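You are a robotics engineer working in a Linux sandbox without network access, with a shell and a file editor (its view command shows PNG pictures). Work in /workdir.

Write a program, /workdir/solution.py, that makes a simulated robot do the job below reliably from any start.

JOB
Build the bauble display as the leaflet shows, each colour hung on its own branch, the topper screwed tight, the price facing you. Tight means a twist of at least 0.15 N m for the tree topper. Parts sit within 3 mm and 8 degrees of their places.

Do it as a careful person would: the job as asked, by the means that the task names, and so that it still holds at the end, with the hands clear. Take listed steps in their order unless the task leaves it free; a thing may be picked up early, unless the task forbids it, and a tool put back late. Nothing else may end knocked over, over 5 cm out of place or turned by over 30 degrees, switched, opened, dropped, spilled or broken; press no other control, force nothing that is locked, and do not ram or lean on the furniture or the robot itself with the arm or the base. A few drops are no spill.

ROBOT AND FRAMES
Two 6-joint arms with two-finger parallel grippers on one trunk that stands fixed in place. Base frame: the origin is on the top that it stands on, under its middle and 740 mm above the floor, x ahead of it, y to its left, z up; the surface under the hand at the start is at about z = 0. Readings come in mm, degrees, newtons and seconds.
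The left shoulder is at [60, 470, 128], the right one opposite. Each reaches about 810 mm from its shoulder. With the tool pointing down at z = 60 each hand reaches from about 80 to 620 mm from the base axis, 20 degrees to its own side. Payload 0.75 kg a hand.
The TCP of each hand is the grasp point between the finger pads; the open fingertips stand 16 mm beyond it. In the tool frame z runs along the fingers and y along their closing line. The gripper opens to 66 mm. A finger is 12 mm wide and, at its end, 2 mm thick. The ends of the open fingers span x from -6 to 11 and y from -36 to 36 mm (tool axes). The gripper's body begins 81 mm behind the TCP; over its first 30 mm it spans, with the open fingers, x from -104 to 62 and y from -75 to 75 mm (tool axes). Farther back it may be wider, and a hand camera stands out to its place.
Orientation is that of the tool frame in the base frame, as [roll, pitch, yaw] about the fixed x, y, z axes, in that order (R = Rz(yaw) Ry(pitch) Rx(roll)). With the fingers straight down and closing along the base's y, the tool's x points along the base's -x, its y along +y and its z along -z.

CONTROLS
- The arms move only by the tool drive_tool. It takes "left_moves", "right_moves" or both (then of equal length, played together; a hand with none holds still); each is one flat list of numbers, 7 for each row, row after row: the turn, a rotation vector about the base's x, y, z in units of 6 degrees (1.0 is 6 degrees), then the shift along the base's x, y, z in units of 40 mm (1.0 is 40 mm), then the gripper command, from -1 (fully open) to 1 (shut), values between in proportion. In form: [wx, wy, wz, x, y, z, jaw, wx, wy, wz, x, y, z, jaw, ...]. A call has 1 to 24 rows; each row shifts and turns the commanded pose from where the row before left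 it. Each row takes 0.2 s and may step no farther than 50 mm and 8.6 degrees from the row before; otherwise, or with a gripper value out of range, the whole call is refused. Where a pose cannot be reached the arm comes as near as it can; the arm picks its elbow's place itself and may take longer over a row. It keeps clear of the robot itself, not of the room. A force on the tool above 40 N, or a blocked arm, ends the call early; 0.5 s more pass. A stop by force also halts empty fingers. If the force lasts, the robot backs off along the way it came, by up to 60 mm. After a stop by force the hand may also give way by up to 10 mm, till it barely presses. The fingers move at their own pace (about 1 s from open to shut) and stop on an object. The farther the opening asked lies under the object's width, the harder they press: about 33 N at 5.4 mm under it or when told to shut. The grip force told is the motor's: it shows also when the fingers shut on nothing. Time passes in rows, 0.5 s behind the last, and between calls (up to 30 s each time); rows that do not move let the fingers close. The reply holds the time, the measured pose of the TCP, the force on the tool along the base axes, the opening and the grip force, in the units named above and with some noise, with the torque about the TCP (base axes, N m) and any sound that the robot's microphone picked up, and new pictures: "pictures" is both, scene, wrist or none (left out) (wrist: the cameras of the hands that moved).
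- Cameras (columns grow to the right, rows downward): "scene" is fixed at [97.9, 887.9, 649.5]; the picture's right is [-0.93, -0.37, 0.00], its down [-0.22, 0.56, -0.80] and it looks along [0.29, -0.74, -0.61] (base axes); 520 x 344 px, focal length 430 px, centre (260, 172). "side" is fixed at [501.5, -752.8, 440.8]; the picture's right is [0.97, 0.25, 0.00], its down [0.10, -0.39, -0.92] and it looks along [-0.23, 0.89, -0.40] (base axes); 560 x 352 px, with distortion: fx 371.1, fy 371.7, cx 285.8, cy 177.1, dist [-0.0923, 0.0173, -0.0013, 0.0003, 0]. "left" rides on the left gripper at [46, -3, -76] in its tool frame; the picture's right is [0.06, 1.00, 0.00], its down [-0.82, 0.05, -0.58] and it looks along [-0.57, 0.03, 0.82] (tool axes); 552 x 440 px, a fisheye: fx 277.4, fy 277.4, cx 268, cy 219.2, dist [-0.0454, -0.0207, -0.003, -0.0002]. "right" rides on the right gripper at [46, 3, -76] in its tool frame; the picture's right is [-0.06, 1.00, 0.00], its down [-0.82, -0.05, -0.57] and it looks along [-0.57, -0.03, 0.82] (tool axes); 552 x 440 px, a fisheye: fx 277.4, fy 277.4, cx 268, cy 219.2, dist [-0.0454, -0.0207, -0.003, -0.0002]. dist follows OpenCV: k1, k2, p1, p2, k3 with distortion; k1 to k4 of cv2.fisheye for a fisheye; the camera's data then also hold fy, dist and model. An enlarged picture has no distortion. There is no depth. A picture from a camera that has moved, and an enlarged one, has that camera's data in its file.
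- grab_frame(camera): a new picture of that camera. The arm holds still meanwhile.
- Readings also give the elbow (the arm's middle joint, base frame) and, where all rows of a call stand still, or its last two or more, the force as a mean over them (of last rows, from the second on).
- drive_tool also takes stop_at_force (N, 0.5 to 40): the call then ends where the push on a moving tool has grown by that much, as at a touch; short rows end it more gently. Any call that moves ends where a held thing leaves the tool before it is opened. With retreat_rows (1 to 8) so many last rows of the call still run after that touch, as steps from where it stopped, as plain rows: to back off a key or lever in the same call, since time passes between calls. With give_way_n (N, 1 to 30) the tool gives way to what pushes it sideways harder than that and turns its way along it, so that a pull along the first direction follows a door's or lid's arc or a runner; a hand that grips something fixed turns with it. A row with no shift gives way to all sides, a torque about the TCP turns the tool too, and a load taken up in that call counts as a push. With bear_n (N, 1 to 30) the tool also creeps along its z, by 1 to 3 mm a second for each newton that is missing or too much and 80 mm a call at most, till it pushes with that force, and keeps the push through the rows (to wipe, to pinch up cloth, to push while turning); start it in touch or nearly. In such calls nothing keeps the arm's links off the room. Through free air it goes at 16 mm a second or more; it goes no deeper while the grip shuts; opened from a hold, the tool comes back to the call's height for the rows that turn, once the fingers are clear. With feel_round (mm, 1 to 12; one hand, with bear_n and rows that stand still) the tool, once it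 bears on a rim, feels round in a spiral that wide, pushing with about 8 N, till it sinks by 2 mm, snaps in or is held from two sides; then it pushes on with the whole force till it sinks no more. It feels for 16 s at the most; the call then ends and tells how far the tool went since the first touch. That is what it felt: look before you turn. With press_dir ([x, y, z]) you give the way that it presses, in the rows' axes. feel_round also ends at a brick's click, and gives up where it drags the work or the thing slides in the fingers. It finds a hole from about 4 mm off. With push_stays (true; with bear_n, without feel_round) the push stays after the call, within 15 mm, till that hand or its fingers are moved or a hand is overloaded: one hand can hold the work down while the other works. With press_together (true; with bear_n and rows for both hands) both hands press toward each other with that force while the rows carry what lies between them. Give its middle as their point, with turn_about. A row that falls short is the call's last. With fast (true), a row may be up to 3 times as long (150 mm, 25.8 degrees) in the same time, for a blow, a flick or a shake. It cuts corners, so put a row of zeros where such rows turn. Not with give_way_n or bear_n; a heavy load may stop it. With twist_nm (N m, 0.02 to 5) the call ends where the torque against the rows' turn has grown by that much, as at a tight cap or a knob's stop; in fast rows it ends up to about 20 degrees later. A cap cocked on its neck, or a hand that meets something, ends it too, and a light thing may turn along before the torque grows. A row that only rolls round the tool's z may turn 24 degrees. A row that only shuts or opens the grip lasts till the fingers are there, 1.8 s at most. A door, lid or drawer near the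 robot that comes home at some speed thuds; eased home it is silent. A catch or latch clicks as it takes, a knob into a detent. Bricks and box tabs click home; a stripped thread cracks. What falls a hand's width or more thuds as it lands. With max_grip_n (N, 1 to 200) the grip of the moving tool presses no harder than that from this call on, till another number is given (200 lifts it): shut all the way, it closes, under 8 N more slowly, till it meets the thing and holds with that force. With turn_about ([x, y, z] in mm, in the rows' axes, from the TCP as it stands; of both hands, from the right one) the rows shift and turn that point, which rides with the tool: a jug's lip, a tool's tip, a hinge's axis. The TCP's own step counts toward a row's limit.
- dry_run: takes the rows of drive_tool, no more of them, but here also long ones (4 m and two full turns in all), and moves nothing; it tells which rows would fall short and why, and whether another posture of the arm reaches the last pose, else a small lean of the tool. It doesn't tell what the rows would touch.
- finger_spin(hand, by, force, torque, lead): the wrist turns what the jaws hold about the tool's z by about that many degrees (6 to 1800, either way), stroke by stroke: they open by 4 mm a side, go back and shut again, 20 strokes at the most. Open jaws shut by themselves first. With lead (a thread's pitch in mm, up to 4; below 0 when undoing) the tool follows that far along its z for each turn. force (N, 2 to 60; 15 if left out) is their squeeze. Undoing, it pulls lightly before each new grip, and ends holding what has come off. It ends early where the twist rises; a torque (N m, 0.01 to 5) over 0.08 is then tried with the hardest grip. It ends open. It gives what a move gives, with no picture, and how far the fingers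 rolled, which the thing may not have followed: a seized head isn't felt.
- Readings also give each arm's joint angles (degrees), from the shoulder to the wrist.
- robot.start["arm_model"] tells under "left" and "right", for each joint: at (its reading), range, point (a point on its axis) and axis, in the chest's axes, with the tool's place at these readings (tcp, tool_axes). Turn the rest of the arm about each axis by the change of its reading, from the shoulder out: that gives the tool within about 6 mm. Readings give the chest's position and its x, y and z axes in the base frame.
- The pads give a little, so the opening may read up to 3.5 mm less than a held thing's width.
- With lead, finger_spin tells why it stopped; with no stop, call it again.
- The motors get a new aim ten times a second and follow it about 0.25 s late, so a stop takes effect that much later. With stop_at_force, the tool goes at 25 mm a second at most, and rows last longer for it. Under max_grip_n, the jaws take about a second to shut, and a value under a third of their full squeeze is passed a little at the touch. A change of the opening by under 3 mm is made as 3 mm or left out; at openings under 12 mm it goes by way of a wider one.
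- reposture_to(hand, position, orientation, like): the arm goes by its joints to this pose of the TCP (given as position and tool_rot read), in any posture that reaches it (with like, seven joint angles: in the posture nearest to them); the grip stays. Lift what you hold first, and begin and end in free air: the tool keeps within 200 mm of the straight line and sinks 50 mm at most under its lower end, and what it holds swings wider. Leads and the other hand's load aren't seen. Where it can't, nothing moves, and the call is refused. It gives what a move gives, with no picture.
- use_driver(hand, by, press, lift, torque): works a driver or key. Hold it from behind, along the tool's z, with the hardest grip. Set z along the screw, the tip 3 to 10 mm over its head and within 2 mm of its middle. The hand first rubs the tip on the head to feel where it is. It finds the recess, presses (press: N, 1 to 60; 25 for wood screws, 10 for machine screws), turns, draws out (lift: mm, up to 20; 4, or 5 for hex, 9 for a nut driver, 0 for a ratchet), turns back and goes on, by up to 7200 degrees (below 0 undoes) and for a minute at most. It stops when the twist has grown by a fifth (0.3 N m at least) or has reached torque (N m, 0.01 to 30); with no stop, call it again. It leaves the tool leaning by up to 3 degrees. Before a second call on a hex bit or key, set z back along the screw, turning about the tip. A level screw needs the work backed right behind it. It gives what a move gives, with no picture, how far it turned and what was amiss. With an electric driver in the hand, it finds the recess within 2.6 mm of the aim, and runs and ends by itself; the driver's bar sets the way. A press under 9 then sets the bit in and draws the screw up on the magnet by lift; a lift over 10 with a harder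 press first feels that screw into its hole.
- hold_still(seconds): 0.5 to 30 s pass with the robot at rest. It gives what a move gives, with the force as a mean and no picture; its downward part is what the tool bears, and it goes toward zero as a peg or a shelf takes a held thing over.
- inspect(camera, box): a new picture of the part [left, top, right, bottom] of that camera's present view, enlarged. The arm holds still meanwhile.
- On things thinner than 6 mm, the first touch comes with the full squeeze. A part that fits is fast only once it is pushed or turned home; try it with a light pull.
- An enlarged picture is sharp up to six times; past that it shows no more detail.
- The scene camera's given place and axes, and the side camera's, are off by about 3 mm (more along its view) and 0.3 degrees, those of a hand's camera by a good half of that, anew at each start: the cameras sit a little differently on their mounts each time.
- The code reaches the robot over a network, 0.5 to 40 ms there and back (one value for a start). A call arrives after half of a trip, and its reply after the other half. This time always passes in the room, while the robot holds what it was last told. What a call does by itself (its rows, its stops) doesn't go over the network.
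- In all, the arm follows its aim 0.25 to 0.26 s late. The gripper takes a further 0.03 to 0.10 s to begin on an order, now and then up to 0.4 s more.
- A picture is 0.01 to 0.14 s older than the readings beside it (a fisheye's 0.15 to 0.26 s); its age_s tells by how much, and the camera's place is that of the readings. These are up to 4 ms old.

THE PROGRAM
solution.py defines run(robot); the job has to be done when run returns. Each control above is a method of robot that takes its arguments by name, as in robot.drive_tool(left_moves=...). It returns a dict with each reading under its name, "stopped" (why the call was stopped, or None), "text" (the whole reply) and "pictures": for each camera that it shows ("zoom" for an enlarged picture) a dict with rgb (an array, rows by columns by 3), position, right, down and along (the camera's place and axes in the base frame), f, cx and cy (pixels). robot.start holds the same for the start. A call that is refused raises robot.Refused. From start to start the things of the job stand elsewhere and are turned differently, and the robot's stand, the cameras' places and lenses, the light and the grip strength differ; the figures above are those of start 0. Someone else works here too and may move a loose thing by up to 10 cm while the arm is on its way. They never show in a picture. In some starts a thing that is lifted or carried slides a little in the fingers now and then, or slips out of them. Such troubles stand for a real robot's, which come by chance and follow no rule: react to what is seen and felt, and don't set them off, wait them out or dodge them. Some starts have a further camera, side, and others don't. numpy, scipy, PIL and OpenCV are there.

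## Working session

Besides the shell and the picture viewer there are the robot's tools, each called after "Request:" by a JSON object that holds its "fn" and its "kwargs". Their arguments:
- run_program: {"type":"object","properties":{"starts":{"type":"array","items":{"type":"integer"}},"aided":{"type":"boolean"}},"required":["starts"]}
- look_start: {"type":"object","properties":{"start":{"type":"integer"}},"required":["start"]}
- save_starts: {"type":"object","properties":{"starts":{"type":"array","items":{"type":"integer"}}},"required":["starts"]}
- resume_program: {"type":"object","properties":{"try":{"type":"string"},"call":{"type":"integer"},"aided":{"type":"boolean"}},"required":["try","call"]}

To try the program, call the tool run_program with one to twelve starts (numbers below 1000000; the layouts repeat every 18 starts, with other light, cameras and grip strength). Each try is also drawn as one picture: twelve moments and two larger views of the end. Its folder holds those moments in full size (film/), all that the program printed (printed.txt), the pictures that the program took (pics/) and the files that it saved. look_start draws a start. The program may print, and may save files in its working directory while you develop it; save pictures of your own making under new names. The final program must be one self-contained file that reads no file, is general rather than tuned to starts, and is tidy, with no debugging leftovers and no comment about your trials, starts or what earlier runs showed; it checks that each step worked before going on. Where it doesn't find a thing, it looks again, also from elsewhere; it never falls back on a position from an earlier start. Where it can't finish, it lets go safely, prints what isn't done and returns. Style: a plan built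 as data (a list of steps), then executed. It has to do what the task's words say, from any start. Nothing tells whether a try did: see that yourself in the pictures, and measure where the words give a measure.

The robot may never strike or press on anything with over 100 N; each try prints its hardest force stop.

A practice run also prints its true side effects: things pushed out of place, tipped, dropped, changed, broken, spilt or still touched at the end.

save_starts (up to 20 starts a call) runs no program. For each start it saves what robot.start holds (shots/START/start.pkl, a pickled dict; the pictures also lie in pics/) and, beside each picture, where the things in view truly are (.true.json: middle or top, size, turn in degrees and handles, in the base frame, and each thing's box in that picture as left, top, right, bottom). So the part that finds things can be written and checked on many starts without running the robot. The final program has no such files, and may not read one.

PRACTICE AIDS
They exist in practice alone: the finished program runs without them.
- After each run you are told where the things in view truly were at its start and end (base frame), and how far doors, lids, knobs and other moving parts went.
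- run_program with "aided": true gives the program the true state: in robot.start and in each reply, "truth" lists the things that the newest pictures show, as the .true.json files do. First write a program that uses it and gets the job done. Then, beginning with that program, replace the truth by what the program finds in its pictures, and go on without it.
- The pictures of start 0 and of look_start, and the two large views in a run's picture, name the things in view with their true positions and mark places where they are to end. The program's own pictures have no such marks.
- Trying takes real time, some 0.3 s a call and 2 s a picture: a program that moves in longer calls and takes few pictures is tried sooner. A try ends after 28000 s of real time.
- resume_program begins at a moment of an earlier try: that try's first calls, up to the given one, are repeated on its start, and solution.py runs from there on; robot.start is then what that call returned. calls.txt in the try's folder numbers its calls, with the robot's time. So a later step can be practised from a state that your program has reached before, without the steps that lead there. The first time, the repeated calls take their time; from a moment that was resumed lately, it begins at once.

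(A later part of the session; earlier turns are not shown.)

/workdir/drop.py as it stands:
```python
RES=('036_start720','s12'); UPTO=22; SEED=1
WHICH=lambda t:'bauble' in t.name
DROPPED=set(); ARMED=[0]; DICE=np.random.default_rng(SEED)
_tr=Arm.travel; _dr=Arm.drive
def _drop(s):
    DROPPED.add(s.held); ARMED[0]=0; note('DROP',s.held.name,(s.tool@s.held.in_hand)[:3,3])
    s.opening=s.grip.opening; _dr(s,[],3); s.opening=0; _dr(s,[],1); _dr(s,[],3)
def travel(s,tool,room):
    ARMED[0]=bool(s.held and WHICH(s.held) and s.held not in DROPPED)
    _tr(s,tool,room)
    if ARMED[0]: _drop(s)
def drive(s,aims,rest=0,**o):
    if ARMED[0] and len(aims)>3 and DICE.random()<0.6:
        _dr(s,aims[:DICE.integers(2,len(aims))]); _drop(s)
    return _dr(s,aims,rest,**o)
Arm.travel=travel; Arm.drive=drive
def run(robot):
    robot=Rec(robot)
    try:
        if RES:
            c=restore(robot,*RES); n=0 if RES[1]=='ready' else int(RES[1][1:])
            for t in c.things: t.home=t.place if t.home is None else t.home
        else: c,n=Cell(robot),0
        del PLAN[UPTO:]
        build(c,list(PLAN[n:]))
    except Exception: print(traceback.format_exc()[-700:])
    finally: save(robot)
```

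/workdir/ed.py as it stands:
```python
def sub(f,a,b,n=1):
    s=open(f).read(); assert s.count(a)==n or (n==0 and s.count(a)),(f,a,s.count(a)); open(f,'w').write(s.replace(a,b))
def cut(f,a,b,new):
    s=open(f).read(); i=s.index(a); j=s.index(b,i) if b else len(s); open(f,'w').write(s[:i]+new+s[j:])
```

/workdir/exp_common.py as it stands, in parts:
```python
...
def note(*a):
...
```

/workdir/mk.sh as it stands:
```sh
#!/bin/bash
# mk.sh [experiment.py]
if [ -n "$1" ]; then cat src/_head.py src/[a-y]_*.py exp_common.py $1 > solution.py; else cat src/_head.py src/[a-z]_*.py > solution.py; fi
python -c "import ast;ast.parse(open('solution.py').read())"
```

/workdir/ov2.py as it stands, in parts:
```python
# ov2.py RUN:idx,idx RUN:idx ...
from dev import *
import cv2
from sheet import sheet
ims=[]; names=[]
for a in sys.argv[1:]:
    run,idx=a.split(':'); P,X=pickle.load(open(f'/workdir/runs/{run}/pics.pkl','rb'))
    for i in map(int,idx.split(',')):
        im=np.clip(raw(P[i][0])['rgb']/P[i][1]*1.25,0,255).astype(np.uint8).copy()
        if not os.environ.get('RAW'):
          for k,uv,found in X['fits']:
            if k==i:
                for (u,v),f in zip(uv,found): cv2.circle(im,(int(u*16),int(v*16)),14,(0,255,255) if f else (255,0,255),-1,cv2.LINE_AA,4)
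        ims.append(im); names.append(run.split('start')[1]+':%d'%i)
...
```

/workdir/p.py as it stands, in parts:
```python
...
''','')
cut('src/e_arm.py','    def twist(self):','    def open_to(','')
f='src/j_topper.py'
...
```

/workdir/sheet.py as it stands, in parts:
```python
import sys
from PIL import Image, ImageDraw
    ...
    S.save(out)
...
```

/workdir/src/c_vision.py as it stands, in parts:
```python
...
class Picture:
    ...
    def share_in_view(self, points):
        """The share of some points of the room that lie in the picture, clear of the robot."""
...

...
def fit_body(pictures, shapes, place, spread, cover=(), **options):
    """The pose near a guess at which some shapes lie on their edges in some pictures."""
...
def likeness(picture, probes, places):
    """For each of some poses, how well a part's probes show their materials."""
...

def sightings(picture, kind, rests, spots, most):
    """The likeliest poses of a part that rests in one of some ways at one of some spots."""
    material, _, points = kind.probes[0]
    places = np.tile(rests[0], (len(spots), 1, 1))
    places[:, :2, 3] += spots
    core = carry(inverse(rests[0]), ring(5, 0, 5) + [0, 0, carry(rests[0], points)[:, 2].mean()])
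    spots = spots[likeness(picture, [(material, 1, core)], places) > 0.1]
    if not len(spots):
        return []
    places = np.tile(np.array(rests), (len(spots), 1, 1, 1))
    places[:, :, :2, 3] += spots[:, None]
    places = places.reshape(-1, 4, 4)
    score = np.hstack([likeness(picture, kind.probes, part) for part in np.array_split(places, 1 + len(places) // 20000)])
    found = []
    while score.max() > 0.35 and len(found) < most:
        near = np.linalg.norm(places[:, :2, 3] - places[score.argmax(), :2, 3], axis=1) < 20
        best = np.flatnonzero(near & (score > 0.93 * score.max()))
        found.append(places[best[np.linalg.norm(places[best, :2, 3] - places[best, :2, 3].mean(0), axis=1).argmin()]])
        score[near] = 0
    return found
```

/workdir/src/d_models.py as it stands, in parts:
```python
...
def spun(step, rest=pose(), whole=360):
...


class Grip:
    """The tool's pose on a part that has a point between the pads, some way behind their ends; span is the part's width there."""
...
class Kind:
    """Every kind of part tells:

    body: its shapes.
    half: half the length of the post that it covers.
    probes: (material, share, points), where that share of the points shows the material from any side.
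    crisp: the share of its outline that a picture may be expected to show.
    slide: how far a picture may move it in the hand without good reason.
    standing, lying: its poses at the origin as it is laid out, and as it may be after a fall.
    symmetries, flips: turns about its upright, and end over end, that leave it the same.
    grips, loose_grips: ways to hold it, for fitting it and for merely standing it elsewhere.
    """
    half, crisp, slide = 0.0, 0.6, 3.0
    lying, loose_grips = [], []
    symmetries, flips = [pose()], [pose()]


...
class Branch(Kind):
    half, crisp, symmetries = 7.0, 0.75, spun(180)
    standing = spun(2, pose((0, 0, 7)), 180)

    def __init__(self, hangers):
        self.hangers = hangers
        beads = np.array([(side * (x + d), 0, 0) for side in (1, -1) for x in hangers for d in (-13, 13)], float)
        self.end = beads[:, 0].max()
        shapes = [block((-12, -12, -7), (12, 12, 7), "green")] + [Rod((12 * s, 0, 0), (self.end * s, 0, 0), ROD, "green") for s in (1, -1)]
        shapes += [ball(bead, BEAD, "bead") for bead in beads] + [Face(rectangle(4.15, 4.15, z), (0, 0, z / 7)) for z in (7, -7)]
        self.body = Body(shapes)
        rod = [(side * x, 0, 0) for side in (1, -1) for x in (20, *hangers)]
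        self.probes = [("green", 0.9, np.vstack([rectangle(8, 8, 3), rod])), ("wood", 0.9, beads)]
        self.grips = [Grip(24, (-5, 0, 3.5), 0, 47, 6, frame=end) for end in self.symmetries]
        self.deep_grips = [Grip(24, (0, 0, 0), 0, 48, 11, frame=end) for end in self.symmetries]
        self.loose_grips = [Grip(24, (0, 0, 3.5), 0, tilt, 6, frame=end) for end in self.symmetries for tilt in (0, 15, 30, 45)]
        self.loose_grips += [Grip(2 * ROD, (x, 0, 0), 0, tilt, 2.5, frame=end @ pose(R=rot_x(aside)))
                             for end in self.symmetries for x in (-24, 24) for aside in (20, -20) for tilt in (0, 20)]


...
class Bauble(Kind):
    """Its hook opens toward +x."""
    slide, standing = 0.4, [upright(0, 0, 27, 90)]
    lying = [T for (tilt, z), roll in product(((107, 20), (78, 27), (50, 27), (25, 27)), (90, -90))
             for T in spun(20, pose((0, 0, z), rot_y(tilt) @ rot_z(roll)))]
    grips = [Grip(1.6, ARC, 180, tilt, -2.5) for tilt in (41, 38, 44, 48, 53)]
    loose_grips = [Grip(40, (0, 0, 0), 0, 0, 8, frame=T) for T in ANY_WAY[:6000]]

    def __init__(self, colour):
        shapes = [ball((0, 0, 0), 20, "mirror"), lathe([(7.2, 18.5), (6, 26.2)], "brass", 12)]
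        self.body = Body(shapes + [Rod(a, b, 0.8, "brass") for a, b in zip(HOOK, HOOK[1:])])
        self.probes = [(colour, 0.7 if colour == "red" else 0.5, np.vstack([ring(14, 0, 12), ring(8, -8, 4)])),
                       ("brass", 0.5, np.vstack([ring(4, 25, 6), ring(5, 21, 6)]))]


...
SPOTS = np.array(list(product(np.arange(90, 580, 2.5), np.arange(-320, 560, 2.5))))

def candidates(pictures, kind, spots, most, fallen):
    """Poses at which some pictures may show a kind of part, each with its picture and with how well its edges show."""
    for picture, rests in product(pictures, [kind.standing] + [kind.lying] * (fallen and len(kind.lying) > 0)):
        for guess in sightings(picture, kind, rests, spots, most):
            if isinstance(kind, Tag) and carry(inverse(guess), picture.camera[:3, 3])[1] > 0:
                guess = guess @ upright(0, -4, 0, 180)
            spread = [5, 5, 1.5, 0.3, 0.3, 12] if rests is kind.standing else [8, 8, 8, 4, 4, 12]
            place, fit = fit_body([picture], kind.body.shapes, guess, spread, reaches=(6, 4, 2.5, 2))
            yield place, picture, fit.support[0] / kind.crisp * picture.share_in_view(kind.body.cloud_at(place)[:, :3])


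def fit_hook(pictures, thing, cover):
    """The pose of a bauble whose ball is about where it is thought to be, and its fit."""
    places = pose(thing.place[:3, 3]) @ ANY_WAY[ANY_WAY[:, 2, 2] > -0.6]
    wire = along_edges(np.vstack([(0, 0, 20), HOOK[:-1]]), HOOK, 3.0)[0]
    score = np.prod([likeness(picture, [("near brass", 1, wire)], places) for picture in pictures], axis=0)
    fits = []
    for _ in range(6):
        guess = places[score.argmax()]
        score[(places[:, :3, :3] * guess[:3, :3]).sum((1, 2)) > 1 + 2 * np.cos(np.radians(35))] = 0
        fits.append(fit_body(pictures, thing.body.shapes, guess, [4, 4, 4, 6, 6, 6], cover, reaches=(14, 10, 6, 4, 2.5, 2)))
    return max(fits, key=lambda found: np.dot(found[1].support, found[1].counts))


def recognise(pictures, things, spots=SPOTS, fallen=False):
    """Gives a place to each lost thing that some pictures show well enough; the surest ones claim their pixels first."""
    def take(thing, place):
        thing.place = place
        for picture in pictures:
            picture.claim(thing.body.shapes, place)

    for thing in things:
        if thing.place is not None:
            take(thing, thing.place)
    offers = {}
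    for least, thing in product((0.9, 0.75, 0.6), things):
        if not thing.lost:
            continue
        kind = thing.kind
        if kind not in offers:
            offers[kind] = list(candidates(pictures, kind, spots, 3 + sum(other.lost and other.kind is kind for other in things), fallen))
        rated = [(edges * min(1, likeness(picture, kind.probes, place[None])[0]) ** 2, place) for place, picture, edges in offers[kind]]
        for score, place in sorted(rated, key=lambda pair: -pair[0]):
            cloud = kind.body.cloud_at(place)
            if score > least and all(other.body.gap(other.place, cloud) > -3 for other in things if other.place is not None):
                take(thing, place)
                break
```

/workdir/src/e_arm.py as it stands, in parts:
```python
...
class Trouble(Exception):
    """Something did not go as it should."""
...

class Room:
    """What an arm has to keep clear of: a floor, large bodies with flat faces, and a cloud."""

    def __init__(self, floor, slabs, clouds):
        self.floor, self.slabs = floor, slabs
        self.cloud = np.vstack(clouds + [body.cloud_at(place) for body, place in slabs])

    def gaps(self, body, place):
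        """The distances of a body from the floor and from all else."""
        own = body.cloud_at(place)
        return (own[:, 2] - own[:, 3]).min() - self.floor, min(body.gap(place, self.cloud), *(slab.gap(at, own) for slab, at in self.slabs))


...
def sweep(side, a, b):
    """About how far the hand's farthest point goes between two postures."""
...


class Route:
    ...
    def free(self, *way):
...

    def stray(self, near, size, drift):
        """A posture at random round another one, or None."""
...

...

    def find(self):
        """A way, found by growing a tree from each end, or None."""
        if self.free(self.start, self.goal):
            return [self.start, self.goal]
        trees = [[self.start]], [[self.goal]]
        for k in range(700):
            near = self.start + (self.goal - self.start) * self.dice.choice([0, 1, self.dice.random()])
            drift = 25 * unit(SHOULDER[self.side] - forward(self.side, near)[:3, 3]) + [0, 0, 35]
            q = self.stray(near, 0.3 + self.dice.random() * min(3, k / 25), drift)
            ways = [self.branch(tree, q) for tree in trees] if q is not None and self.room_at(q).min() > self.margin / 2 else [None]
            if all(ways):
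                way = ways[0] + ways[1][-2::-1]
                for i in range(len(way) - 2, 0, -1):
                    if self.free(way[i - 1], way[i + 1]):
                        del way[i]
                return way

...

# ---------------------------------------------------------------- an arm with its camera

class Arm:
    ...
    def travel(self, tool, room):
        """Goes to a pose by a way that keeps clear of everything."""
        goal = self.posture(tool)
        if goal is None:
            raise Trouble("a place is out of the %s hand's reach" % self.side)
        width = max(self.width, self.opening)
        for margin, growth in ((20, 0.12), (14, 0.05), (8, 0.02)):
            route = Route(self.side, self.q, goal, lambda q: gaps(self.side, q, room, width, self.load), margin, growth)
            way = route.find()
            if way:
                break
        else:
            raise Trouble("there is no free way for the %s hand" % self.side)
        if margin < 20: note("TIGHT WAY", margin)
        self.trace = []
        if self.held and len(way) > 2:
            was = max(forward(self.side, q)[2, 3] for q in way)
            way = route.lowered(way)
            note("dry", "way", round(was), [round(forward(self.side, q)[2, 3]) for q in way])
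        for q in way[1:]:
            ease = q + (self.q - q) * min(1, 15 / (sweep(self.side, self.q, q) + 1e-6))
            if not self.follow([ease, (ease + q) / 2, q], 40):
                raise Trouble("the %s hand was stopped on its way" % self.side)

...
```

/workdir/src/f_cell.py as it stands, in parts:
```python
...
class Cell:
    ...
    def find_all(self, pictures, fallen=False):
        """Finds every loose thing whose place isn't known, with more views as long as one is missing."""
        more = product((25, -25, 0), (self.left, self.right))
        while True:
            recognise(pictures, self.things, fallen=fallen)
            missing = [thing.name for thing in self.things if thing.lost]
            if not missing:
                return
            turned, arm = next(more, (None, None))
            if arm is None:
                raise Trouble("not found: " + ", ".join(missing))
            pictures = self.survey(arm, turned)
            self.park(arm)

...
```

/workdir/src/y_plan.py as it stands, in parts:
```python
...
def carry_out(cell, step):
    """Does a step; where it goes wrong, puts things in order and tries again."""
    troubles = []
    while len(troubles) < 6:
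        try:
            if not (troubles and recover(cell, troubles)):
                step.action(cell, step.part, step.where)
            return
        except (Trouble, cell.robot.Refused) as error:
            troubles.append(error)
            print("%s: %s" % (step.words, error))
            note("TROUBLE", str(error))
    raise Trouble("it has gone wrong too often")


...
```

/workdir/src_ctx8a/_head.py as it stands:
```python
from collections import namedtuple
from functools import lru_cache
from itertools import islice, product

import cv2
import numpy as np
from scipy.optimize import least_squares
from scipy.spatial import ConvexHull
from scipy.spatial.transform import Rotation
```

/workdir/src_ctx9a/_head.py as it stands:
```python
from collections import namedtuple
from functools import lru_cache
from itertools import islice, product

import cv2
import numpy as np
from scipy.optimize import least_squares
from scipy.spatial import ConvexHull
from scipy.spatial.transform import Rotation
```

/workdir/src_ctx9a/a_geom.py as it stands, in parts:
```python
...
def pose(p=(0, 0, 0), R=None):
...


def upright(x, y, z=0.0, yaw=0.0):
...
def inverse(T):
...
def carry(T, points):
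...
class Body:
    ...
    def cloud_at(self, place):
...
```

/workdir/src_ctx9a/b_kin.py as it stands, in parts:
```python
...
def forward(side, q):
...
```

```bash
cd /workdir && cat > e1.py <<'E'
from ed import *
f='src/e_arm.py'
cut(f,'''                way = ways[0] + ways[1][-2::-1]''','# ---------------------------------------------------------------- an arm with','''                return self.pruned(ways[0] + ways[1][-2::-1])

    def cost(self, *way):
        """Grows with a way's length, and with the height from which a load would fall."""
        return sum(sweep(self.side, a, b) * max(130, forward(self.side, q)[2, 3]) ** 2 for a, b in zip(way, way[1:]) for q in (a, b))

    def pruned(self, way):
        for i in range(len(way) - 2, 0, -1):
            if self.cost(way[i - 1], way[i + 1]) < 1.15 * self.cost(*way[i - 1:i + 2]) and self.free(way[i - 1], way[i + 1]):
                del way[i]
        return way

    def lowered(self, way):
        """A shorter and lower way, found by trying small changes."""
        way = [q for a, b in zip(way, way[1:]) for q in (a, (a + b) / 2)] + way[-1:]
        for size, i in product(np.linspace(1, 0.3, 30), range(1, len(way) - 1)):
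            q = self.stray(way[i] + self.dice.random() * 0.25 * (way[i - 1] + way[i + 1] - 2 * way[i]), size, (0, 0, 0))
            if q is not None and self.cost(way[i - 1], q, way[i + 1]) < 0.98 * self.cost(*way[i - 1:i + 2]) and self.free(way[i - 1], q, way[i + 1]):
                way[i] = q
        return self.pruned(way)


''')
sub(f,'way = route.lowered(way)','way = route.lowered(route.lowered(way))')
E
python e1.py; ./mk.sh full.py; export OMP_NUM_THREADS=1 OPENBLAS_NUM_THREADS=1; timeout 570 python dry.py 0 3
```

```text
0 calls 689 rows 2970 190s way 283 [70, 148, 148, 133, 107, 87, 71] | way 388 [112, 373, 364] | r longest branch [ 170. -200.] 80 0 | way 372 [65, 102, 298, 322, 313] | way 325 [72, 130, 163, 270, 325] | r long branch [ 260. -200.] 120 0 | way 338 [65, 142, 244, 330, 312] | way 351 [72, 100, 153, 283, 325] | way 454 [64, 100, 253, 318, 312] | way 357 [72, 129, 216, 328, 325] | way 371 [63, 124, 240, 338, 312] | r topper [350. -20.] -20 0 | way 385 [76, 133, 220, 339, 327] | re 6 90 | way 450 [133, 125, 127, 147, 193, 142] | re 7 90 | way 435 [134, 178, 216, 365, 379, 136, 151, 142] | re 9 90 | way 387 [134, 112, 118, 155, 191, 187, 202, 143] | re 10 90 | way 435 [135, 116, 109, 144, 241, 252, 278, 345, 389, 196, 145, 142] | go 10 -90 | way 221 [133, 137, 140, 134, 129, 188, 192] | go 10 -90 | way 192 [135, 122, 192] | bl 10 -90 | way 273 [133, 130, 179, 217, 213, 242] | bl 10 -90 | way 242 [135, 174, 242] | pi 10 90 | way 293 [134, 135, 293] | pi 10 90 | way 319 [134, 183, 191, 284, 293]
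3 calls 689 rows 2975 195s way 226 [71, 125, 150, 132, 107, 94, 71] | way 389 [114, 164, 264, 296, 365, 364] | r longest branch [ 170. -170.] 80 0 | way 435 [64, 131, 191, 353, 313] | way 351 [72, 152, 325, 338, 325] | r long branch [ 170. -170.] 80 0 | way 338 [65, 152, 312, 319, 312] | way 351 [72, 122, 308, 326, 325] | way 342 [64, 131, 195, 280, 311, 326, 312] | way 384 [72, 95, 128, 208, 274, 294, 331, 337, 325] | r shortest branch [ 320. -200.] -60 0 | way 344 [64, 203, 333, 312] | way 371 [74, 128, 209, 320, 327] | re 2 -86 | way 207 [134, 143, 190, 143] | re 7 90 | way 328 [133, 184, 278, 182, 146, 142] | re 7 -90 | way 361 [134, 172, 167, 161, 143] | re 10 90 | way 323 [134, 147, 217, 276, 181, 146, 142] | go 10 -90 | way 221 [134, 188, 192] | go 10 -90 | way 201 [135, 171, 180, 192] | bl 10 -90 | way 393 [133, 176, 258, 280, 240, 240, 242] | bl 10 -90 | way 244 [134, 162, 204, 220, 242] | pi 10 90 | way 293 [135, 136, 293] | pi 10 90 | way 319 [134, 247, 253, 297, 293]
```

```bash
cd /workdir && cat > e1.py <<'E'
from ed import *
f='src/e_arm.py'
sub(f,'def find(self):','def find(self, rise):')
sub(f,'[:3, 3]) + [0, 0, 35]','[:3, 3]) + [0, 0, rise]')
sub(f,'''"""A way, found by growing a tree from each end, or None."""''','''"""A way, found by growing a tree from each end, toward the shoulder and upward, or None."""''')
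sub(f,'way = route.find()','way = self.held and route.find(8) or route.find(35)')
sub(f,'way = route.lowered(route.lowered(way))','way = route.lowered(way)')
sub(f,'np.linspace(1, 0.3, 30)','np.linspace(1, 0.3, 50)')
sub(f,'note("dry", "way", round(was),','note("dry", "way", round(was), "%.0fs" % (time.process_time() - T0),')
sub(f,'''        width = max(self.width, self.opening)
''','''        width = max(self.width, self.opening)
        T0 = time.process_time()
''')
E
python e1.py; ./mk.sh full.py; export OMP_NUM_THREADS=1 OPENBLAS_NUM_THREADS=1; timeout 570 python dry.py 0 3 5 7 | sed 's/| r [^|]*//g; s/,//g'
```

```text
0 calls 698 rows 2980 172s way 172 6s [70 103 144 133 90 102 109 71] | way 375 2s [112 220 333 369 364] | way 331 6s [65 107 132 270 316 324 313] | way 325 4s [72 142 234 313 325] | way 324 5s [65 127 321 312] | way 325 5s [72 99 125 167 312 325] | way 364 7s [64 124 203 215 317 312] | way 341 3s [72 128 228 325] | way 348 2s [63 114 270 332 312] | way 345 4s [76 108 217 284 326 343 327] | re 6 90 | way 245 5s [133 127 194 194 170 142] | re 7 90 | way 361 14s [134 191 194 178 134 135 187 175 145 142] | re 9 90 | way 257 5s [134 132 194 189 184 143] | re 10 90 | way 361 14s [135 187 147 122 163 226 205 145 142] | go 10 -90 | way 289 5s [133 132 188 173 201 192] | go 10 -90 | way 192 1s [135 135 133 192] | bl 10 -90 | way 434 12s [133 143 276 277 264 243 242] | bl 10 -90 | way 272 4s [135 135 194 223 242] | pi 10 90 | way 293 2s [134 131 293] | pi 10 90 | way 305 3s [134 133 260 274 283 293]
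3 calls 691 rows 2982 219s way 195 5s [71 126 140 148 132 113 71] | way 393 4s [114 135 285 335 364] | way 325 5s [64 126 299 321 319 313] | way 337 3s [72 108 166 324 331 325] | way 348 4s [65 138 318 315 312] | way 336 5s [72 129 186 273 325] | way 364 7s [64 124 186 318 312] | way 347 4s [72 128 226 299 336 325] | way 348 4s [65 125 281 318 312] | way 338 4s [74 132 192 280 305 327] | re 2 -86 | way 294 44s [134 172 192 165 143] | re 7 90 | way 361 13s [134 128 125 136 141 142] | re 7 -90 | way 345 25s [134 141 225 143] | re 10 90 | way 361 13s [134 132 139 145 125 141 142] | go 10 -90 | way 207 2s [134 120 173 192] | go 10 -90 | way 231 3s [135 176 187 162 192] | bl 10 -90 | way 311 8s [133 114 125 274 273 273 241 242] | bl 10 -90 | way 242 2s [134 154 213 242] | pi 10 90 | way 293 1s [135 142 210 293] | pi 10 90 | way 304 4s [134 198 227 276 293]
5 calls 699 rows 3085 158s way 171 5s [71 122 134 145 125 93 71] | way 375 1s [112 164 368 369 364] | way 63 1s [63 63 55] | way 331 4s [63 132 272 331 313] | way 337 4s [72 136 270 325] | way 324 3s [64 122 321 312] | way 325 5s [72 132 296 325] | way 331 4s [64 144 207 315 321 312] | way 347 3s [72 130 316 336 325] | way 63 1s [61 62 54 55] | way 348 2s [64 130 325 323 312] | way 406 3s [75 118 211 258 341 327] | re 6 -90 | way 378 12s [133 122 125 119 130 142] | re 6 -90 | way 257 5s [134 161 193 195 183 142] | re 10 -90 | way 294 16s [134 131 126 112 152 144 142] | re 9 -90 | way 257 3s [134 119 189 201 158 142] | go 10 -90 | way 211 4s [134 131 187 192] | go 10 -90 | way 192 3s [134 150 168 130 192] | bl 10 90 | way 242 3s [133 164 242] | bl 10 90 | way 434 14s [135 127 193 190 273 284 252 242] | pi 10 -90 | way 305 3s [134 126 254 284 293] | pi 10 -90
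7 calls 722 rows 3139 197s way 195 8s [71 144 150 118 123 108 109 71] | way 387 3s [113 196 231 298 350 364] | way 331 5s [64 254 330 312] | way 347 5s [71 90 274 305 331 325] | way 348 4s [64 166 323 322 312] | way 325 3s [71 88 162 258 325] | way 63 1s [62 61 55] | way 331 5s [67 149 315 331 312] | way 411 6s [72 95 138 261 325] | way 82 2s [63 66 57 66 55] | way 349 3s [66 155 237 298 330 313] | way 338 4s [74 90 141 264 322 327] | re 6 90 | way 257 4s [133 159 185 204 160 142] | re 6 90 | way 257 25s [134 116 129 234 242 193 141 142] | re 9 90 | way 257 6s [135 185 197 144 153 143] | re 9 90 | way 394 29s [134 131 129 119 126 157 179 160 142] | go 10 -90 | way 290 6s [134 177 137 141 185 192] | go 10 -90 | bl 10 90 | way 243 2s [133 162 243] | bl 9 90 | way 320 10s [134 134 174 277 249 250 242] | pi 10 -90 | way 305 2s [134 284 293] | pi 10 -90
```

```bash
cd /workdir && cat > e1.py <<'E'
from ed import *
f='src/e_arm.py'
sub(f,'''        T0 = time.process_time()
''','')
sub(f,'''            was = max(forward(self.side, q)[2, 3] for q in way)
''','')
cut(f,'            note("dry", "way"','        for q in way[1:]','')
sub(f,'''class Room:''','''class Lost(Trouble):
    """A thing has been looked for everywhere in vain."""


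class Room:''')
sub('src/f_cell.py','raise Trouble("not found: "','raise Lost("not found: "')
sub('src/y_plan.py','    while len(troubles) < 6:','    while len(troubles) < 6 and sum(isinstance(error, Lost) for error in troubles) < 2:')
E
python e1.py; sed -i 's/SEED=1/SEED=2/' drop.py; ./mk.sh drop.py
```

```text
(no output)
```

Request:
{"fn": "resume_program", "kwargs": {"try": "036_start720", "call": 736}}

```text
start 720: the program ran to its end; ended at 1633 s after 371 calls; force stops 0; side effects: none; picture: runs/038_start720/film.png
truly, at the start (base frame, mm): marble base middle [373.0, 154.0, 141.0], turned -82.0 degrees; long sleeve middle [444.0, -2.0, 38.0], turned -101.0 degrees; longest branch middle [346.0, -242.0, 7.0], turned 13.0 degrees; hooked bauble middle [256.0, 486.0, 47.0], turned -98.0 degrees; hooked bauble middle [307.0, 418.0, 47.0], turned -98.0 degrees; hooked bauble middle [299.0, 359.0, 47.0], turned -98.0 degrees; hooked bauble middle [434.0, 462.0, 47.0], turned -98.0 degrees; short sleeve middle [158.0, 228.0, 18.0], turned -79.0 degrees; long branch middle [376.0, -155.0, 7.0], turned -4.0 degrees; hooked bauble middle [240.0, 367.0, 47.0], turned -98.0 degrees; hooked bauble middle [375.0, 470.0, 47.0], turned -98.0 degrees; short sleeve middle [355.0, 278.0, 18.0], turned -93.0 degrees; short branch middle [357.0, -102.0, 7.0], turned -1.0 degrees; hooked bauble middle [315.0, 478.0, 47.0], turned -98.0 degrees; hooked bauble middle [359.0, 351.0, 47.0], turned -98.0 degrees; short sleeve middle [401.0, 270.0, 18.0], turned -54.0 degrees
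truly, at the end (base frame, mm): marble base middle [373.0, 154.0, 141.0], turned -82.0 degrees; long sleeve middle [373.0, 153.0, 68.0], turned -97.0 degrees; longest branch middle [373.0, 153.0, 112.0], turned 98.0 degrees; hooked bauble middle [263.0, 468.0, 25.0], turned -163.0 degrees; hooked bauble middle [280.0, 357.0, 25.0], turned -20.0 degrees; hooked bauble middle [465.0, 208.0, 15.0], turned -60.0 degrees; hooked bauble middle [434.0, 462.0, 47.0], turned -98.0 degrees; short sleeve middle [373.0, 153.0, 137.0], turned 30.0 degrees; long branch middle [373.0, 153.0, 162.0], turned -172.0 degrees; hooked bauble middle [239.0, 367.0, 47.0], turned -98.0 degrees; hooked bauble middle [374.0, 470.0, 47.0], turned -98.0 degrees; short sleeve middle [372.0, 153.0, 187.0], turned -138.0 degrees; short branch middle [373.0, 153.0, 212.0], turned -81.0 degrees; hooked bauble middle [315.0, 478.0, 47.0], turned -98.0 degrees; hooked bauble middle [355.0, 355.0, 46.0], turned -92.0 degrees; short sleeve middle [373.0, 153.0, 237.0], turned 39.0 degrees
hang a red bauble on the longest branch, 65 mm from the post: the red bauble has slipped out of the left hand
hang a red bauble on the longest branch, 65 mm from the post: the red bauble has slipped out of the left hand
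hang a red bauble on the longest branch, 65 mm from the post: the red bauble has slipped out of the left hand
hang a red bauble on the longest branch, 65 mm from the post: not found: red bauble
hang a red bauble on the longest branch, 65 mm from the post: not found: red bauble
Stopped: it has gone wrong too often
Not done: hang a red bauble on the longest branch, 65 mm from the post
```

```bash
cd /workdir && grep -vE "base in|view base" runs/038_start720/notes.txt | cut -c1-150 | head -60
```

```text
739 match red bauble pic2 sup 0.78/244 [0.0 -0.1 -0.0 -0.6 -0.1 -2.4]
744 match red bauble pic3 sup 0.74/253 [-0.5 -0.0 0.1 -0.1 0.1 0.4]
749 take red bauble [0.2 0.6 0.7] 0.9
752 match red bauble pic4 sup 0.67/203 [0.1 -0.2 0.3 -0.2 0.2 0.2]
752 dry re 5 90
753 DROP red bauble [257.0 500.3 54.7]
755 TROUBLE the red bauble has slipped out of the left hand
766 match red bauble pic7 sup 0.05/222 [-3.6 -0.4 -2.7 -0.0 -0.0 -0.0]
771 match red bauble pic8 sup 0.01/180 [-1.7 3.8 1.3 -0.1 -0.1 0.0]
777 match red bauble pic9 sup 0.14/245 [-0.9 -1.4 0.3 -0.0 0.0 -0.0]
777 MISS None
780 FOUND red bauble [267.6 486.9 22.7] 77.8
786 study pic11,12 sup 0.71/205,0.59/211 [0.5 -0.8 2.0 31.5 -38.4 8.4] 96.2
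790 match red bauble pic13 sup 0.71/249 [-0.0 -0.4 -0.5 0.0 -1.1 0.4]
795 match red bauble pic14 sup 0.75/249 [-0.3 -0.3 -0.2 -0.1 -0.2 2.2]
800 take red bauble [0.1 -0.6 -0.4] 0.7
803 match red bauble pic15 sup 0.71/206 [-0.1 -0.7 0.3 -0.7 0.3 -0.0]
803 dry re 4 90
805 DROP red bauble [322.1 424.8 115.5]
807 TROUBLE the red bauble has slipped out of the left hand
819 match red bauble pic19 sup 0.05/221 [-0.5 -2.3 -0.3 -0.0 -0.0 -0.0]
824 match red bauble pic20 sup 0.02/179 [-0.5 0.9 0.4 -2.5 -1.9 -0.1]
830 match red bauble pic21 sup 0.13/233 [-0.1 -1.8 -1.3 0.0 0.0 0.0]
830 MISS None
836 FOUND red bauble [284.4 389.2 26.2] 78.0
842 study pic24,25 sup 0.78/224,0.69/218 [-0.8 0.2 4.5 9.9 111.9 -30.3] 71.1
845 match red bauble pic26 sup 0.73/238 [-0.8 -0.9 0.8 0.8 -0.1 -5.6]
850 match red bauble pic27 sup 0.81/231 [-0.3 0.1 -0.4 0.5 -0.1 0.3]
855 take red bauble [0.6 1.1 0.4] 1.1
858 match red bauble pic28 sup 0.70/203 [-0.3 -0.3 -0.1 -0.3 0.4 0.0]
858 dry re 5 90
861 DROP red bauble [387.1 333.9 136.1]
863 TROUBLE the red bauble has slipped out of the left hand
874 match red bauble pic31 sup 0.04/249 [5.3 -5.3 4.5 -0.0 0.0 -0.0]
879 match red bauble pic32 sup 0.02/178 [-1.0 2.1 0.7 -1.3 -1.6 -0.1]
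885 match red bauble pic33 sup 0.06/230 [-0.9 0.9 -2.0 0.0 0.0 0.0]
885 MISS None
992 TROUBLE not found: red bauble
998 MISS None
1105 TROUBLE not found: red bauble
```

```bash
cd /workdir && python ov2.py 038_start720:11,12,24,25,22,34,35,36
```

```text
(no output)
```

View /workdir/v/a.png

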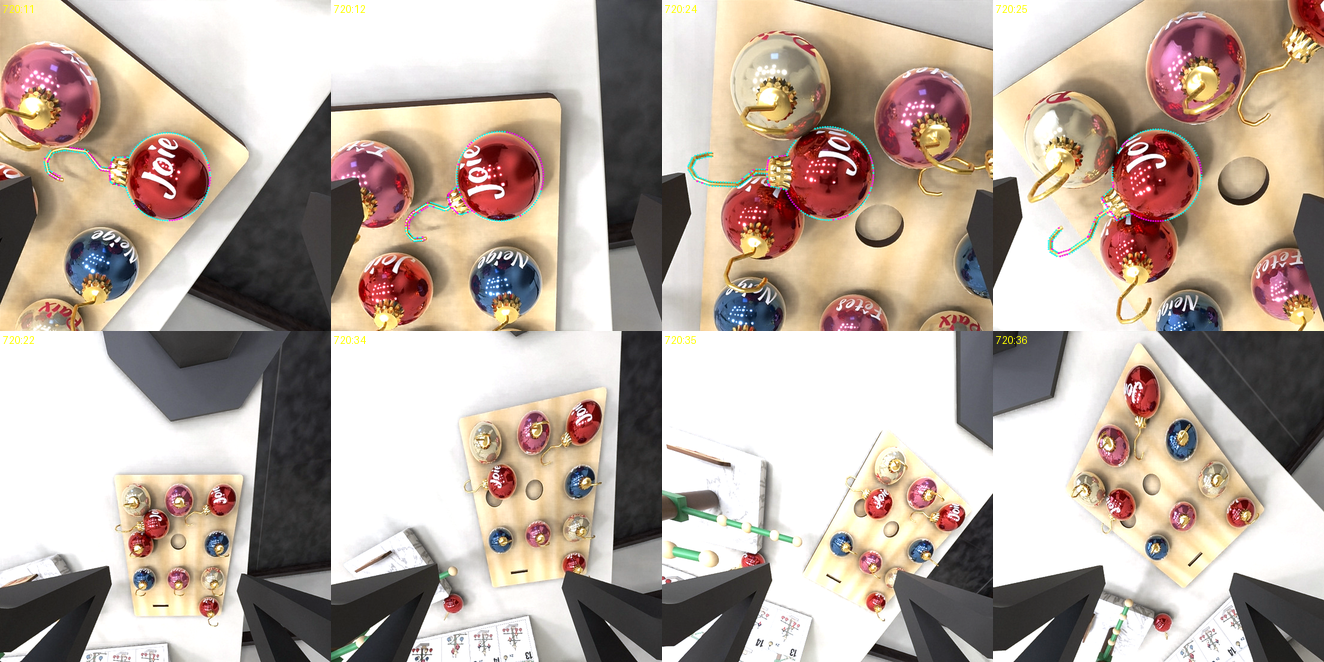

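```bash
cd /workdir && cat > e1.py <<'E'
from ed import *
f='src/d_models.py'
cut(f,'def candidates(','def fit_hook(','''def candidates(pictures, kind, most, fallen):
    """Poses at which some pictures may show a kind of part, each with its picture, its probes and how well its edges show."""
    ways = [(kind.standing, kind.probes, kind.body.shapes, [5, 5, 1.5, 0.3, 0.3, 12])]
    if fallen:
        ways.append((kind.lying, kind.probes[:kind.plain], kind.body.shapes[:kind.plain], [10, 10, 10, 5, 5, 12]))
    for picture, (rests, probes, shapes, spread) in product(pictures, ways):
        for guess in sightings(picture, probes, rests, SPOTS, most):
            if isinstance(kind, Tag) and carry(inverse(guess), picture.camera[:3, 3])[1] > 0:
                guess = guess @ upright(0, -4, 0, 180)
            place, fit = fit_body([picture], shapes, guess, spread, reaches=(6, 4, 2.5, 2))
            yield place, picture, probes, fit.support[0] / kind.crisp * picture.share_in_view(kind.body.cloud_at(place)[:, :3])


''')
sub(f,'def recognise(pictures, things, spots=SPOTS, fallen=False):','def recognise(pictures, things, fallen=False):')
sub(f,'candidates(pictures, kind, spots, 3','candidates(pictures, kind, 3')
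sub(f,'likeness(picture, kind.probes, place[None])[0]) ** 2, place) for place, picture, edges in offers[kind]]','likeness(picture, probes, place[None])[0]) ** 2, place) for place, picture, probes, edges in offers[kind]]')
cut(f,'    lying = [T for (tilt, z), roll','    grips = [Grip(1.6','    plain, lying = 1, [pose((0, 0, 24))]\n')
sub(f,'''    half, crisp, slide = 0.0, 0.6, 3.0
    lying, loose_grips = [], []
''','''    half, crisp, slide, plain, loose_grips = 0.0, 0.6, 3.0, None, []
''')
sub(f,'''    symmetries, flips: turns''','''    plain: how many of its probes and shapes are to be looked for after a fall, if not all.
    symmetries, flips: turns''')
sub(f,'    standing = spun(2, pose((0, 0, 7)), 180)','    standing = lying = spun(2, pose((0, 0, 7)), 180)')
f='src/c_vision.py'
sub(f,'def sightings(picture, kind, rests','def sightings(picture, probes, rests')
sub(f,'kind.probes','probes',2)
E
python e1.py; ./mk.sh drop.py; sed -n 30,45p dev.py; cat t48.py
```

```text
    G=sys._getframe(1).f_globals
    P,X=pickle.load(open(glob.glob(f'/workdir/runs/{run}/pics.pkl')[0],'rb'))
    class Lazy:
        def __init__(s): s.c={}; s.raw=P
        def __len__(s): return len(P)
        def __getitem__(s,i):
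            if i not in s.c:
                d,t,c,cov,last=P[i]; d=raw(d); w=last and last[2 if last[1]=='left' else 3]
                s.c[i]=G['Picture'](d,t,c,[(G['fingers'](round(w+1)).shapes,p,m) for p,m in cov[:1]])
            return s.c[i]
    return Lazy(),X
from off import *
import re,time
LAY=pickle.load(open('layouts.pkl','rb'))
def survey(run):
    P,X=pics(run); L=open(f'runs/{run}/notes.txt').read().split('== mark ready')[0]
    v=[int(x) for x in re.findall(r'view base pic(\d+)',L)]
    lv=[i for i in v if P.raw[i][4][1]=='left']; rv=[i for i in v if P.raw[i][4][1]=='right']
    idx=[i for i in range(lv[-1]+1,rv[0]) if P.raw[i][4][1]=='left']
    i=rv[-1]+1
    while P.raw[i][4][1]=='right' and i<rv[-1]+4: idx.append(i); i+=1
    return [P[i] for i in idx],idx
def job(run):
    k=int(run.split('start')[1])%18; ps,idx=survey(run); things=[Thing(n,kd) for n,kd,c in KIT for _ in range(c)]
    SC.clear(); t=time.time(); recognise(ps,things); out=[]
    for th in things:
        if th.place is None: out.append(th.name+' LOST'); continue
        d=min(np.linalg.norm(th.place[:2,3]-p[:2,3]) for o,p in zip(things,LAY[k][1]) if o.name==th.name)
        if d>8: out.append('%s off %.0f'%(th.name,d))
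    return f'{run} {len(idx)} {time.time()-t:.0f}s '+'; '.join(out)+' | '+' '.join('%s%.2f'%(''.join(w[0] for w in n.split()),s) for n,s in SC)
SC=[]
def note(*a):
    if a[0]=='score': SC.append(a[1:])
if __name__=='__main__':
    from multiprocessing import Pool
    for r in Pool(2).imap(job,sys.argv[1:] or [os.path.basename(d) for d in sorted(glob.glob('runs/03[24]_*'))]): print(r,flush=True)
```

```bash
cd /workdir && cat >> drop.py <<'E'
_lo=Cell.loose
Cell.loose=lambda s,n:[t for t in _lo(s,n) if t in DROPPED] or _lo(s,n)
E
./mk.sh drop.py
```

```text
(no output)
```

Request:
{"fn": "resume_program", "kwargs": {"try": "036_start720", "call": 736}}

```text
start 720: the program ran to its end; ended at 2014 s after 590 calls; force stops 1, the hardest at 53 N; side effects: none; picture: runs/039_start720/film.png
truly, at the start (base frame, mm): marble base middle [373.0, 154.0, 141.0], turned -82.0 degrees; long sleeve middle [444.0, -2.0, 38.0], turned -101.0 degrees; longest branch middle [346.0, -242.0, 7.0], turned 13.0 degrees; hooked bauble middle [256.0, 486.0, 47.0], turned -98.0 degrees; hooked bauble middle [307.0, 418.0, 47.0], turned -98.0 degrees; hooked bauble middle [299.0, 359.0, 47.0], turned -98.0 degrees; hooked bauble middle [434.0, 462.0, 47.0], turned -98.0 degrees; short sleeve middle [158.0, 228.0, 18.0], turned -79.0 degrees; long branch middle [376.0, -155.0, 7.0], turned -4.0 degrees; hooked bauble middle [240.0, 367.0, 47.0], turned -98.0 degrees; hooked bauble middle [375.0, 470.0, 47.0], turned -98.0 degrees; short sleeve middle [355.0, 278.0, 18.0], turned -93.0 degrees; short branch middle [357.0, -102.0, 7.0], turned -1.0 degrees; hooked bauble middle [315.0, 478.0, 47.0], turned -98.0 degrees; hooked bauble middle [359.0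, 351.0, 47.0], turned -98.0 degrees; short sleeve middle [401.0, 270.0, 18.0], turned -54.0 degrees
truly, at the end (base frame, mm): marble base middle [373.0, 154.0, 141.0], turned -82.0 degrees; long sleeve middle [373.0, 153.0, 68.0], turned -97.0 degrees; longest branch middle [373.0, 153.0, 112.0], turned 97.0 degrees; hooked bauble middle [364.0, 216.0, 78.0], turned 31.0 degrees; hooked bauble middle [382.0, 89.0, 78.0], turned 7.0 degrees; hooked bauble middle [346.0, 245.0, 15.0], turned 97.0 degrees; hooked bauble middle [434.0, 462.0, 47.0], turned -97.0 degrees; short sleeve middle [373.0, 153.0, 137.0], turned 30.0 degrees; long branch middle [373.0, 153.0, 162.0], turned -172.0 degrees; hooked bauble middle [239.0, 368.0, 47.0], turned -98.0 degrees; hooked bauble middle [374.0, 470.0, 47.0], turned -96.0 degrees; short sleeve middle [372.0, 153.0, 187.0], turned -139.0 degrees; short branch middle [373.0, 153.0, 212.0], turned -81.0 degrees; hooked bauble middle [315.0, 479.0, 47.0], turned -96.0 degrees; hooked bauble middle [350.0, 358.0, 44.0], turned -104.0 degrees; short sleeve middle [373.0, 153.0, 237.0], turned 39.0 degrees
hang a red bauble on the longest branch, 65 mm from the post: the red bauble has slipped out of the left hand
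hang a red bauble on the longest branch, 65 mm from the post: the red bauble has slipped out of the left hand
hang a red bauble on the longest branch, 122 mm from the post: the red bauble has slipped out of the left hand
hang a red bauble on the longest branch, 122 mm from the post: there is no room to take the red bauble
hang a red bauble on the longest branch, 122 mm from the post: there is no room to take the red bauble
hang a red bauble on the longest branch, 122 mm from the post: there is no room to take the red bauble
hang a red bauble on the longest branch, 122 mm from the post: there is no room to take the red bauble
hang a red bauble on the longest branch, 122 mm from the post: there is no room to take the red bauble
Stopped: it has gone wrong too often
Not done: hang a red bauble on the longest branch, 122 mm from the post
```

```bash
cd /workdir && grep -E "DROP|FOUND|study|take|dry|STOP|TROUBLE|hung|CENTRE|TIGHT" runs/039_start720/notes.txt | cut -c1-150 | head -48
```

```text
749 take red bauble [-0.5 0.3 0.4] 0.9
752 dry re 5 90
753 DROP red bauble [256.4 499.8 54.9]
755 TROUBLE the red bauble has slipped out of the left hand
780 FOUND red bauble [271.6 486.2 16.0] 0.0
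786 study pic11,12 sup 0.63/183,0.71/196 [-3.5 -0.2 8.8 98.2 -14.2 33.9] 97.2
801 take red bauble [-0.1 0.0 0.2] 38.3
804 dry l red bauble [268.0 486.0] 29 30
824 FOUND red bauble [269.4 489.2 17.6] 0.0
830 study pic19,20 sup 0.79/229,0.63/231 [-1.2 -2.9 7.1 33.1 0.8 21.9] 32.9
843 take red bauble [-0.4 -0.5 -0.2] 38.3
846 dry l red bauble [268.0 486.0] 52 11
862 FOUND red bauble [270.0 488.1 19.2] 0.0
868 study pic26,27 sup 0.88/222,0.87/237 [-2.3 -1.7 8.2 7.7 5.5 54.0] 9.1
881 take red bauble [0.6 0.7 0.4] 0.9
884 dry re 4 90
906 hung -0.6 [0.2 1.2 -0.0] 90
923 take red bauble [-0.2 -0.3 -0.7] 1.1
926 dry re 6 90
928 DROP red bauble [314.7 350.8 126.7]
930 TROUBLE the red bauble has slipped out of the left hand
955 FOUND red bauble [349.4 255.4 19.7] 0.0
961 study pic44,45 sup 0.61/213,0.69/202 [-0.2 -1.0 0.7 68.2 -12.6 27.6] 68.6
976 take red bauble [0.5 -0.0 -1.2] 38.3
979 dry l red bauble [318.0 418.0] 131 99
999 FOUND red bauble [320.1 419.3 19.8] 0.0
1005 study pic51,52 sup 0.82/206,0.60/213 [-1.3 -0.4 5.5 13.5 105.4 56.4] 100.0
1022 take red bauble [-7.3 1.7 -9.0] 46.6
1023 STOP False stopped in row 1 (left hand): the force on the tool passed its limit at 53 N (the readings are from after the stop); the commanded pos
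1029 FOUND red bauble [319.9 419.5 20.7] 0.0
1035 study pic56,57 sup 0.72/203,0.64/205 [-1.2 -0.8 5.8 33.8 106.3 66.4] 102.2
1049 take red bauble [-0.2 -0.3 -0.0] 38.2
1052 dry l red bauble [318.0 418.0] 128 88
1066 FOUND red bauble [320.0 419.7 20.5] 0.0
1072 study pic63,64 sup 0.77/220,0.61/215 [-1.2 -1.0 6.0 34.0 96.5 87.3] 89.1
1087 take red bauble [0.0 -0.4 -1.3] 38.3
1090 dry l red bauble [318.0 418.0] -1 55
1106 FOUND red bauble [318.1 417.9 23.3] 0.0
1112 study pic70,71 sup 0.75/222,0.76/222 [0.2 0.4 4.0 45.2 1.7 -10.2] 45.2
1126 take red bauble [0.5 -0.2 0.4] 38.3
1129 dry l red bauble [318.0 418.0] 115 19
1145 FOUND red bauble [319.7 419.8 19.4] 0.0
1151 study pic77,78 sup 0.84/231,0.76/234 [-2.0 -1.1 7.8 3.3 27.3 120.4] 22.7
1165 take red bauble [-0.1 -0.6 0.5] 38.3
1168 dry l red bauble [318.0 418.0] 75 11
1183 FOUND red bauble [319.0 419.5 21.1] 0.0
1189 study pic84,85 sup 0.87/230,0.87/231 [-1.5 -1.1 6.1 5.5 9.5 76.6] 10.2
1204 take red bauble [-0.4 0.2 -0.5] 0.7
```

```bash
cd /workdir && awk '$1>1005 && $1<1025' runs/039_start720/notes.txt | cut -c1-150; grep -E "DROP|FOUND|study|take|hung|mark|CENTRE" runs/039_start720/notes.txt | tail -9 | cut -c1-150; cat t50.py; python t50.py 039_start720 275 288; RAW=1 python ov2.py 039_start720:53,54,55
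```

```text
1009 match red bauble pic53 sup 0.85/216 [-1.0 0.1 0.4 0.3 -0.1 0.3]
1014 match red bauble pic54 sup 0.86/173 [0.0 0.3 0.6 -0.2 0.3 -0.1]
1022 take red bauble [-7.3 1.7 -9.0] 46.6
1023 STOP False stopped in row 1 (left hand): the force on the tool passed its limit at 53 N (the readings are from after the stop); the commanded pos
1253 take red bauble [-0.3 -0.2 0.3] 1.1
1259 DROP red bauble [375.3 336.4 133.1]
1291 FOUND red bauble [372.8 240.6 24.5] 0.0
1298 study pic105,106 sup 0.52/191,0.82/191 [0.4 -2.3 -4.5 127.6 -55.6 -109.2] 103.7
1298 TROUBLE there is no room to take the red bauble
1305 TROUBLE there is no room to take the red bauble
1311 TROUBLE there is no room to take the red bauble
1317 TROUBLE there is no room to take the red bauble
1323 TROUBLE there is no room to take the red bauble
from off import *
run=sys.argv[1]; L=log(run)
for n in range(int(sys.argv[2]),int(sys.argv[3])+1):
    c,k,r=L[n]
    if c!='drive_tool': continue
    side='left' if 'left_moves' in k else 'right'
    print(n,len(k[side+'_moves'])//7,'rows t',r['clock'],np.array(r[side+'_position']),'q',read_joints(side,r),'F',np.array(r[side+'_contact_force']),'w',r[side+'_grip_width'],[(a,str(b)[:330]) for a,b in r.items() if 'reach' in a or 'note' in a])
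275 1 rows t 1539.3 [310.9 420.7  55.4] q [   1.2   -2.6  130.8  -18.    62.5 -119.5] F [2.1 2.  7.5] w 58.0 []
276 1 rows t 1540.0 [310.7 420.3  51.9] q [   1.1   -2.2  131.1  -18.    61.8 -119.5] F [2.9 0.8 6.3] w 58.0 []
279 2 rows t 1542.3 [311.3 418.8  48.6] q [   0.8   -1.9  131.5  -18.3   60.6 -119.5] F [ 2.8  2.5 18. ] w 57.2 []
280 2 rows t 1543.2 [312.  418.6  48.4] q [   1.    -1.8  131.6  -18.7   60.4 -119.2] F [-1.3  1.  26.8] w 56.9 []
281 3 rows t 1544.3 [315.1 416.4  47.9] q [   0.7   -1.9  131.7  -19.2   59.4 -118.7] F [ 1.7 -0.1 34. ] w 56.5 []
282 3 rows t 1545.4 [315.4 416.6  47.7] q [   0.7   -1.9  131.7  -19.2   59.2 -118.3] F [ 0.6  1.1 35. ] w 56.3 []
283 3 rows t 1546.5 [315.3 416.6  47.7] q [   0.7   -1.9  131.7  -19.2   59.2 -118.2] F [ 0.2 -0.4 35. ] w 56.7 []
284 3 rows t 1547.7 [315.3 416.9  47.7] q [   0.8   -1.9  131.7  -19.3   59.3 -118. ] F [-0.8 -1.6 34.2] w 56.5 []
285 1 rows t 1549.3 [315.9 419.4  46.9] q [   1.1   -1.8  131.8  -18.9   59.  -118.1] F [-0.5  1.9 32.5] w 46.6 []
286 2 rows t 1550.2 [315.9 419.3  46.9] q [   1.1   -1.8  131.8  -19.    59.  -118. ] F [-0.7  1.2 33.2] w 46.6 []
287 1 rows t 1551.0 [313.8 417.1  47.9] q [   0.7   -2.2  132.   -19.    59.2 -118.3] F [-4.6 -1.2 -1.8] w 49.7 []
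288 4 rows t 1552.4 [314.3 427.5  72.3] q [   2.8   -4.5  129.   -17.6   65.9 -118.3] F [-0.5 -1.6 -9.8] w 57.8 []
```

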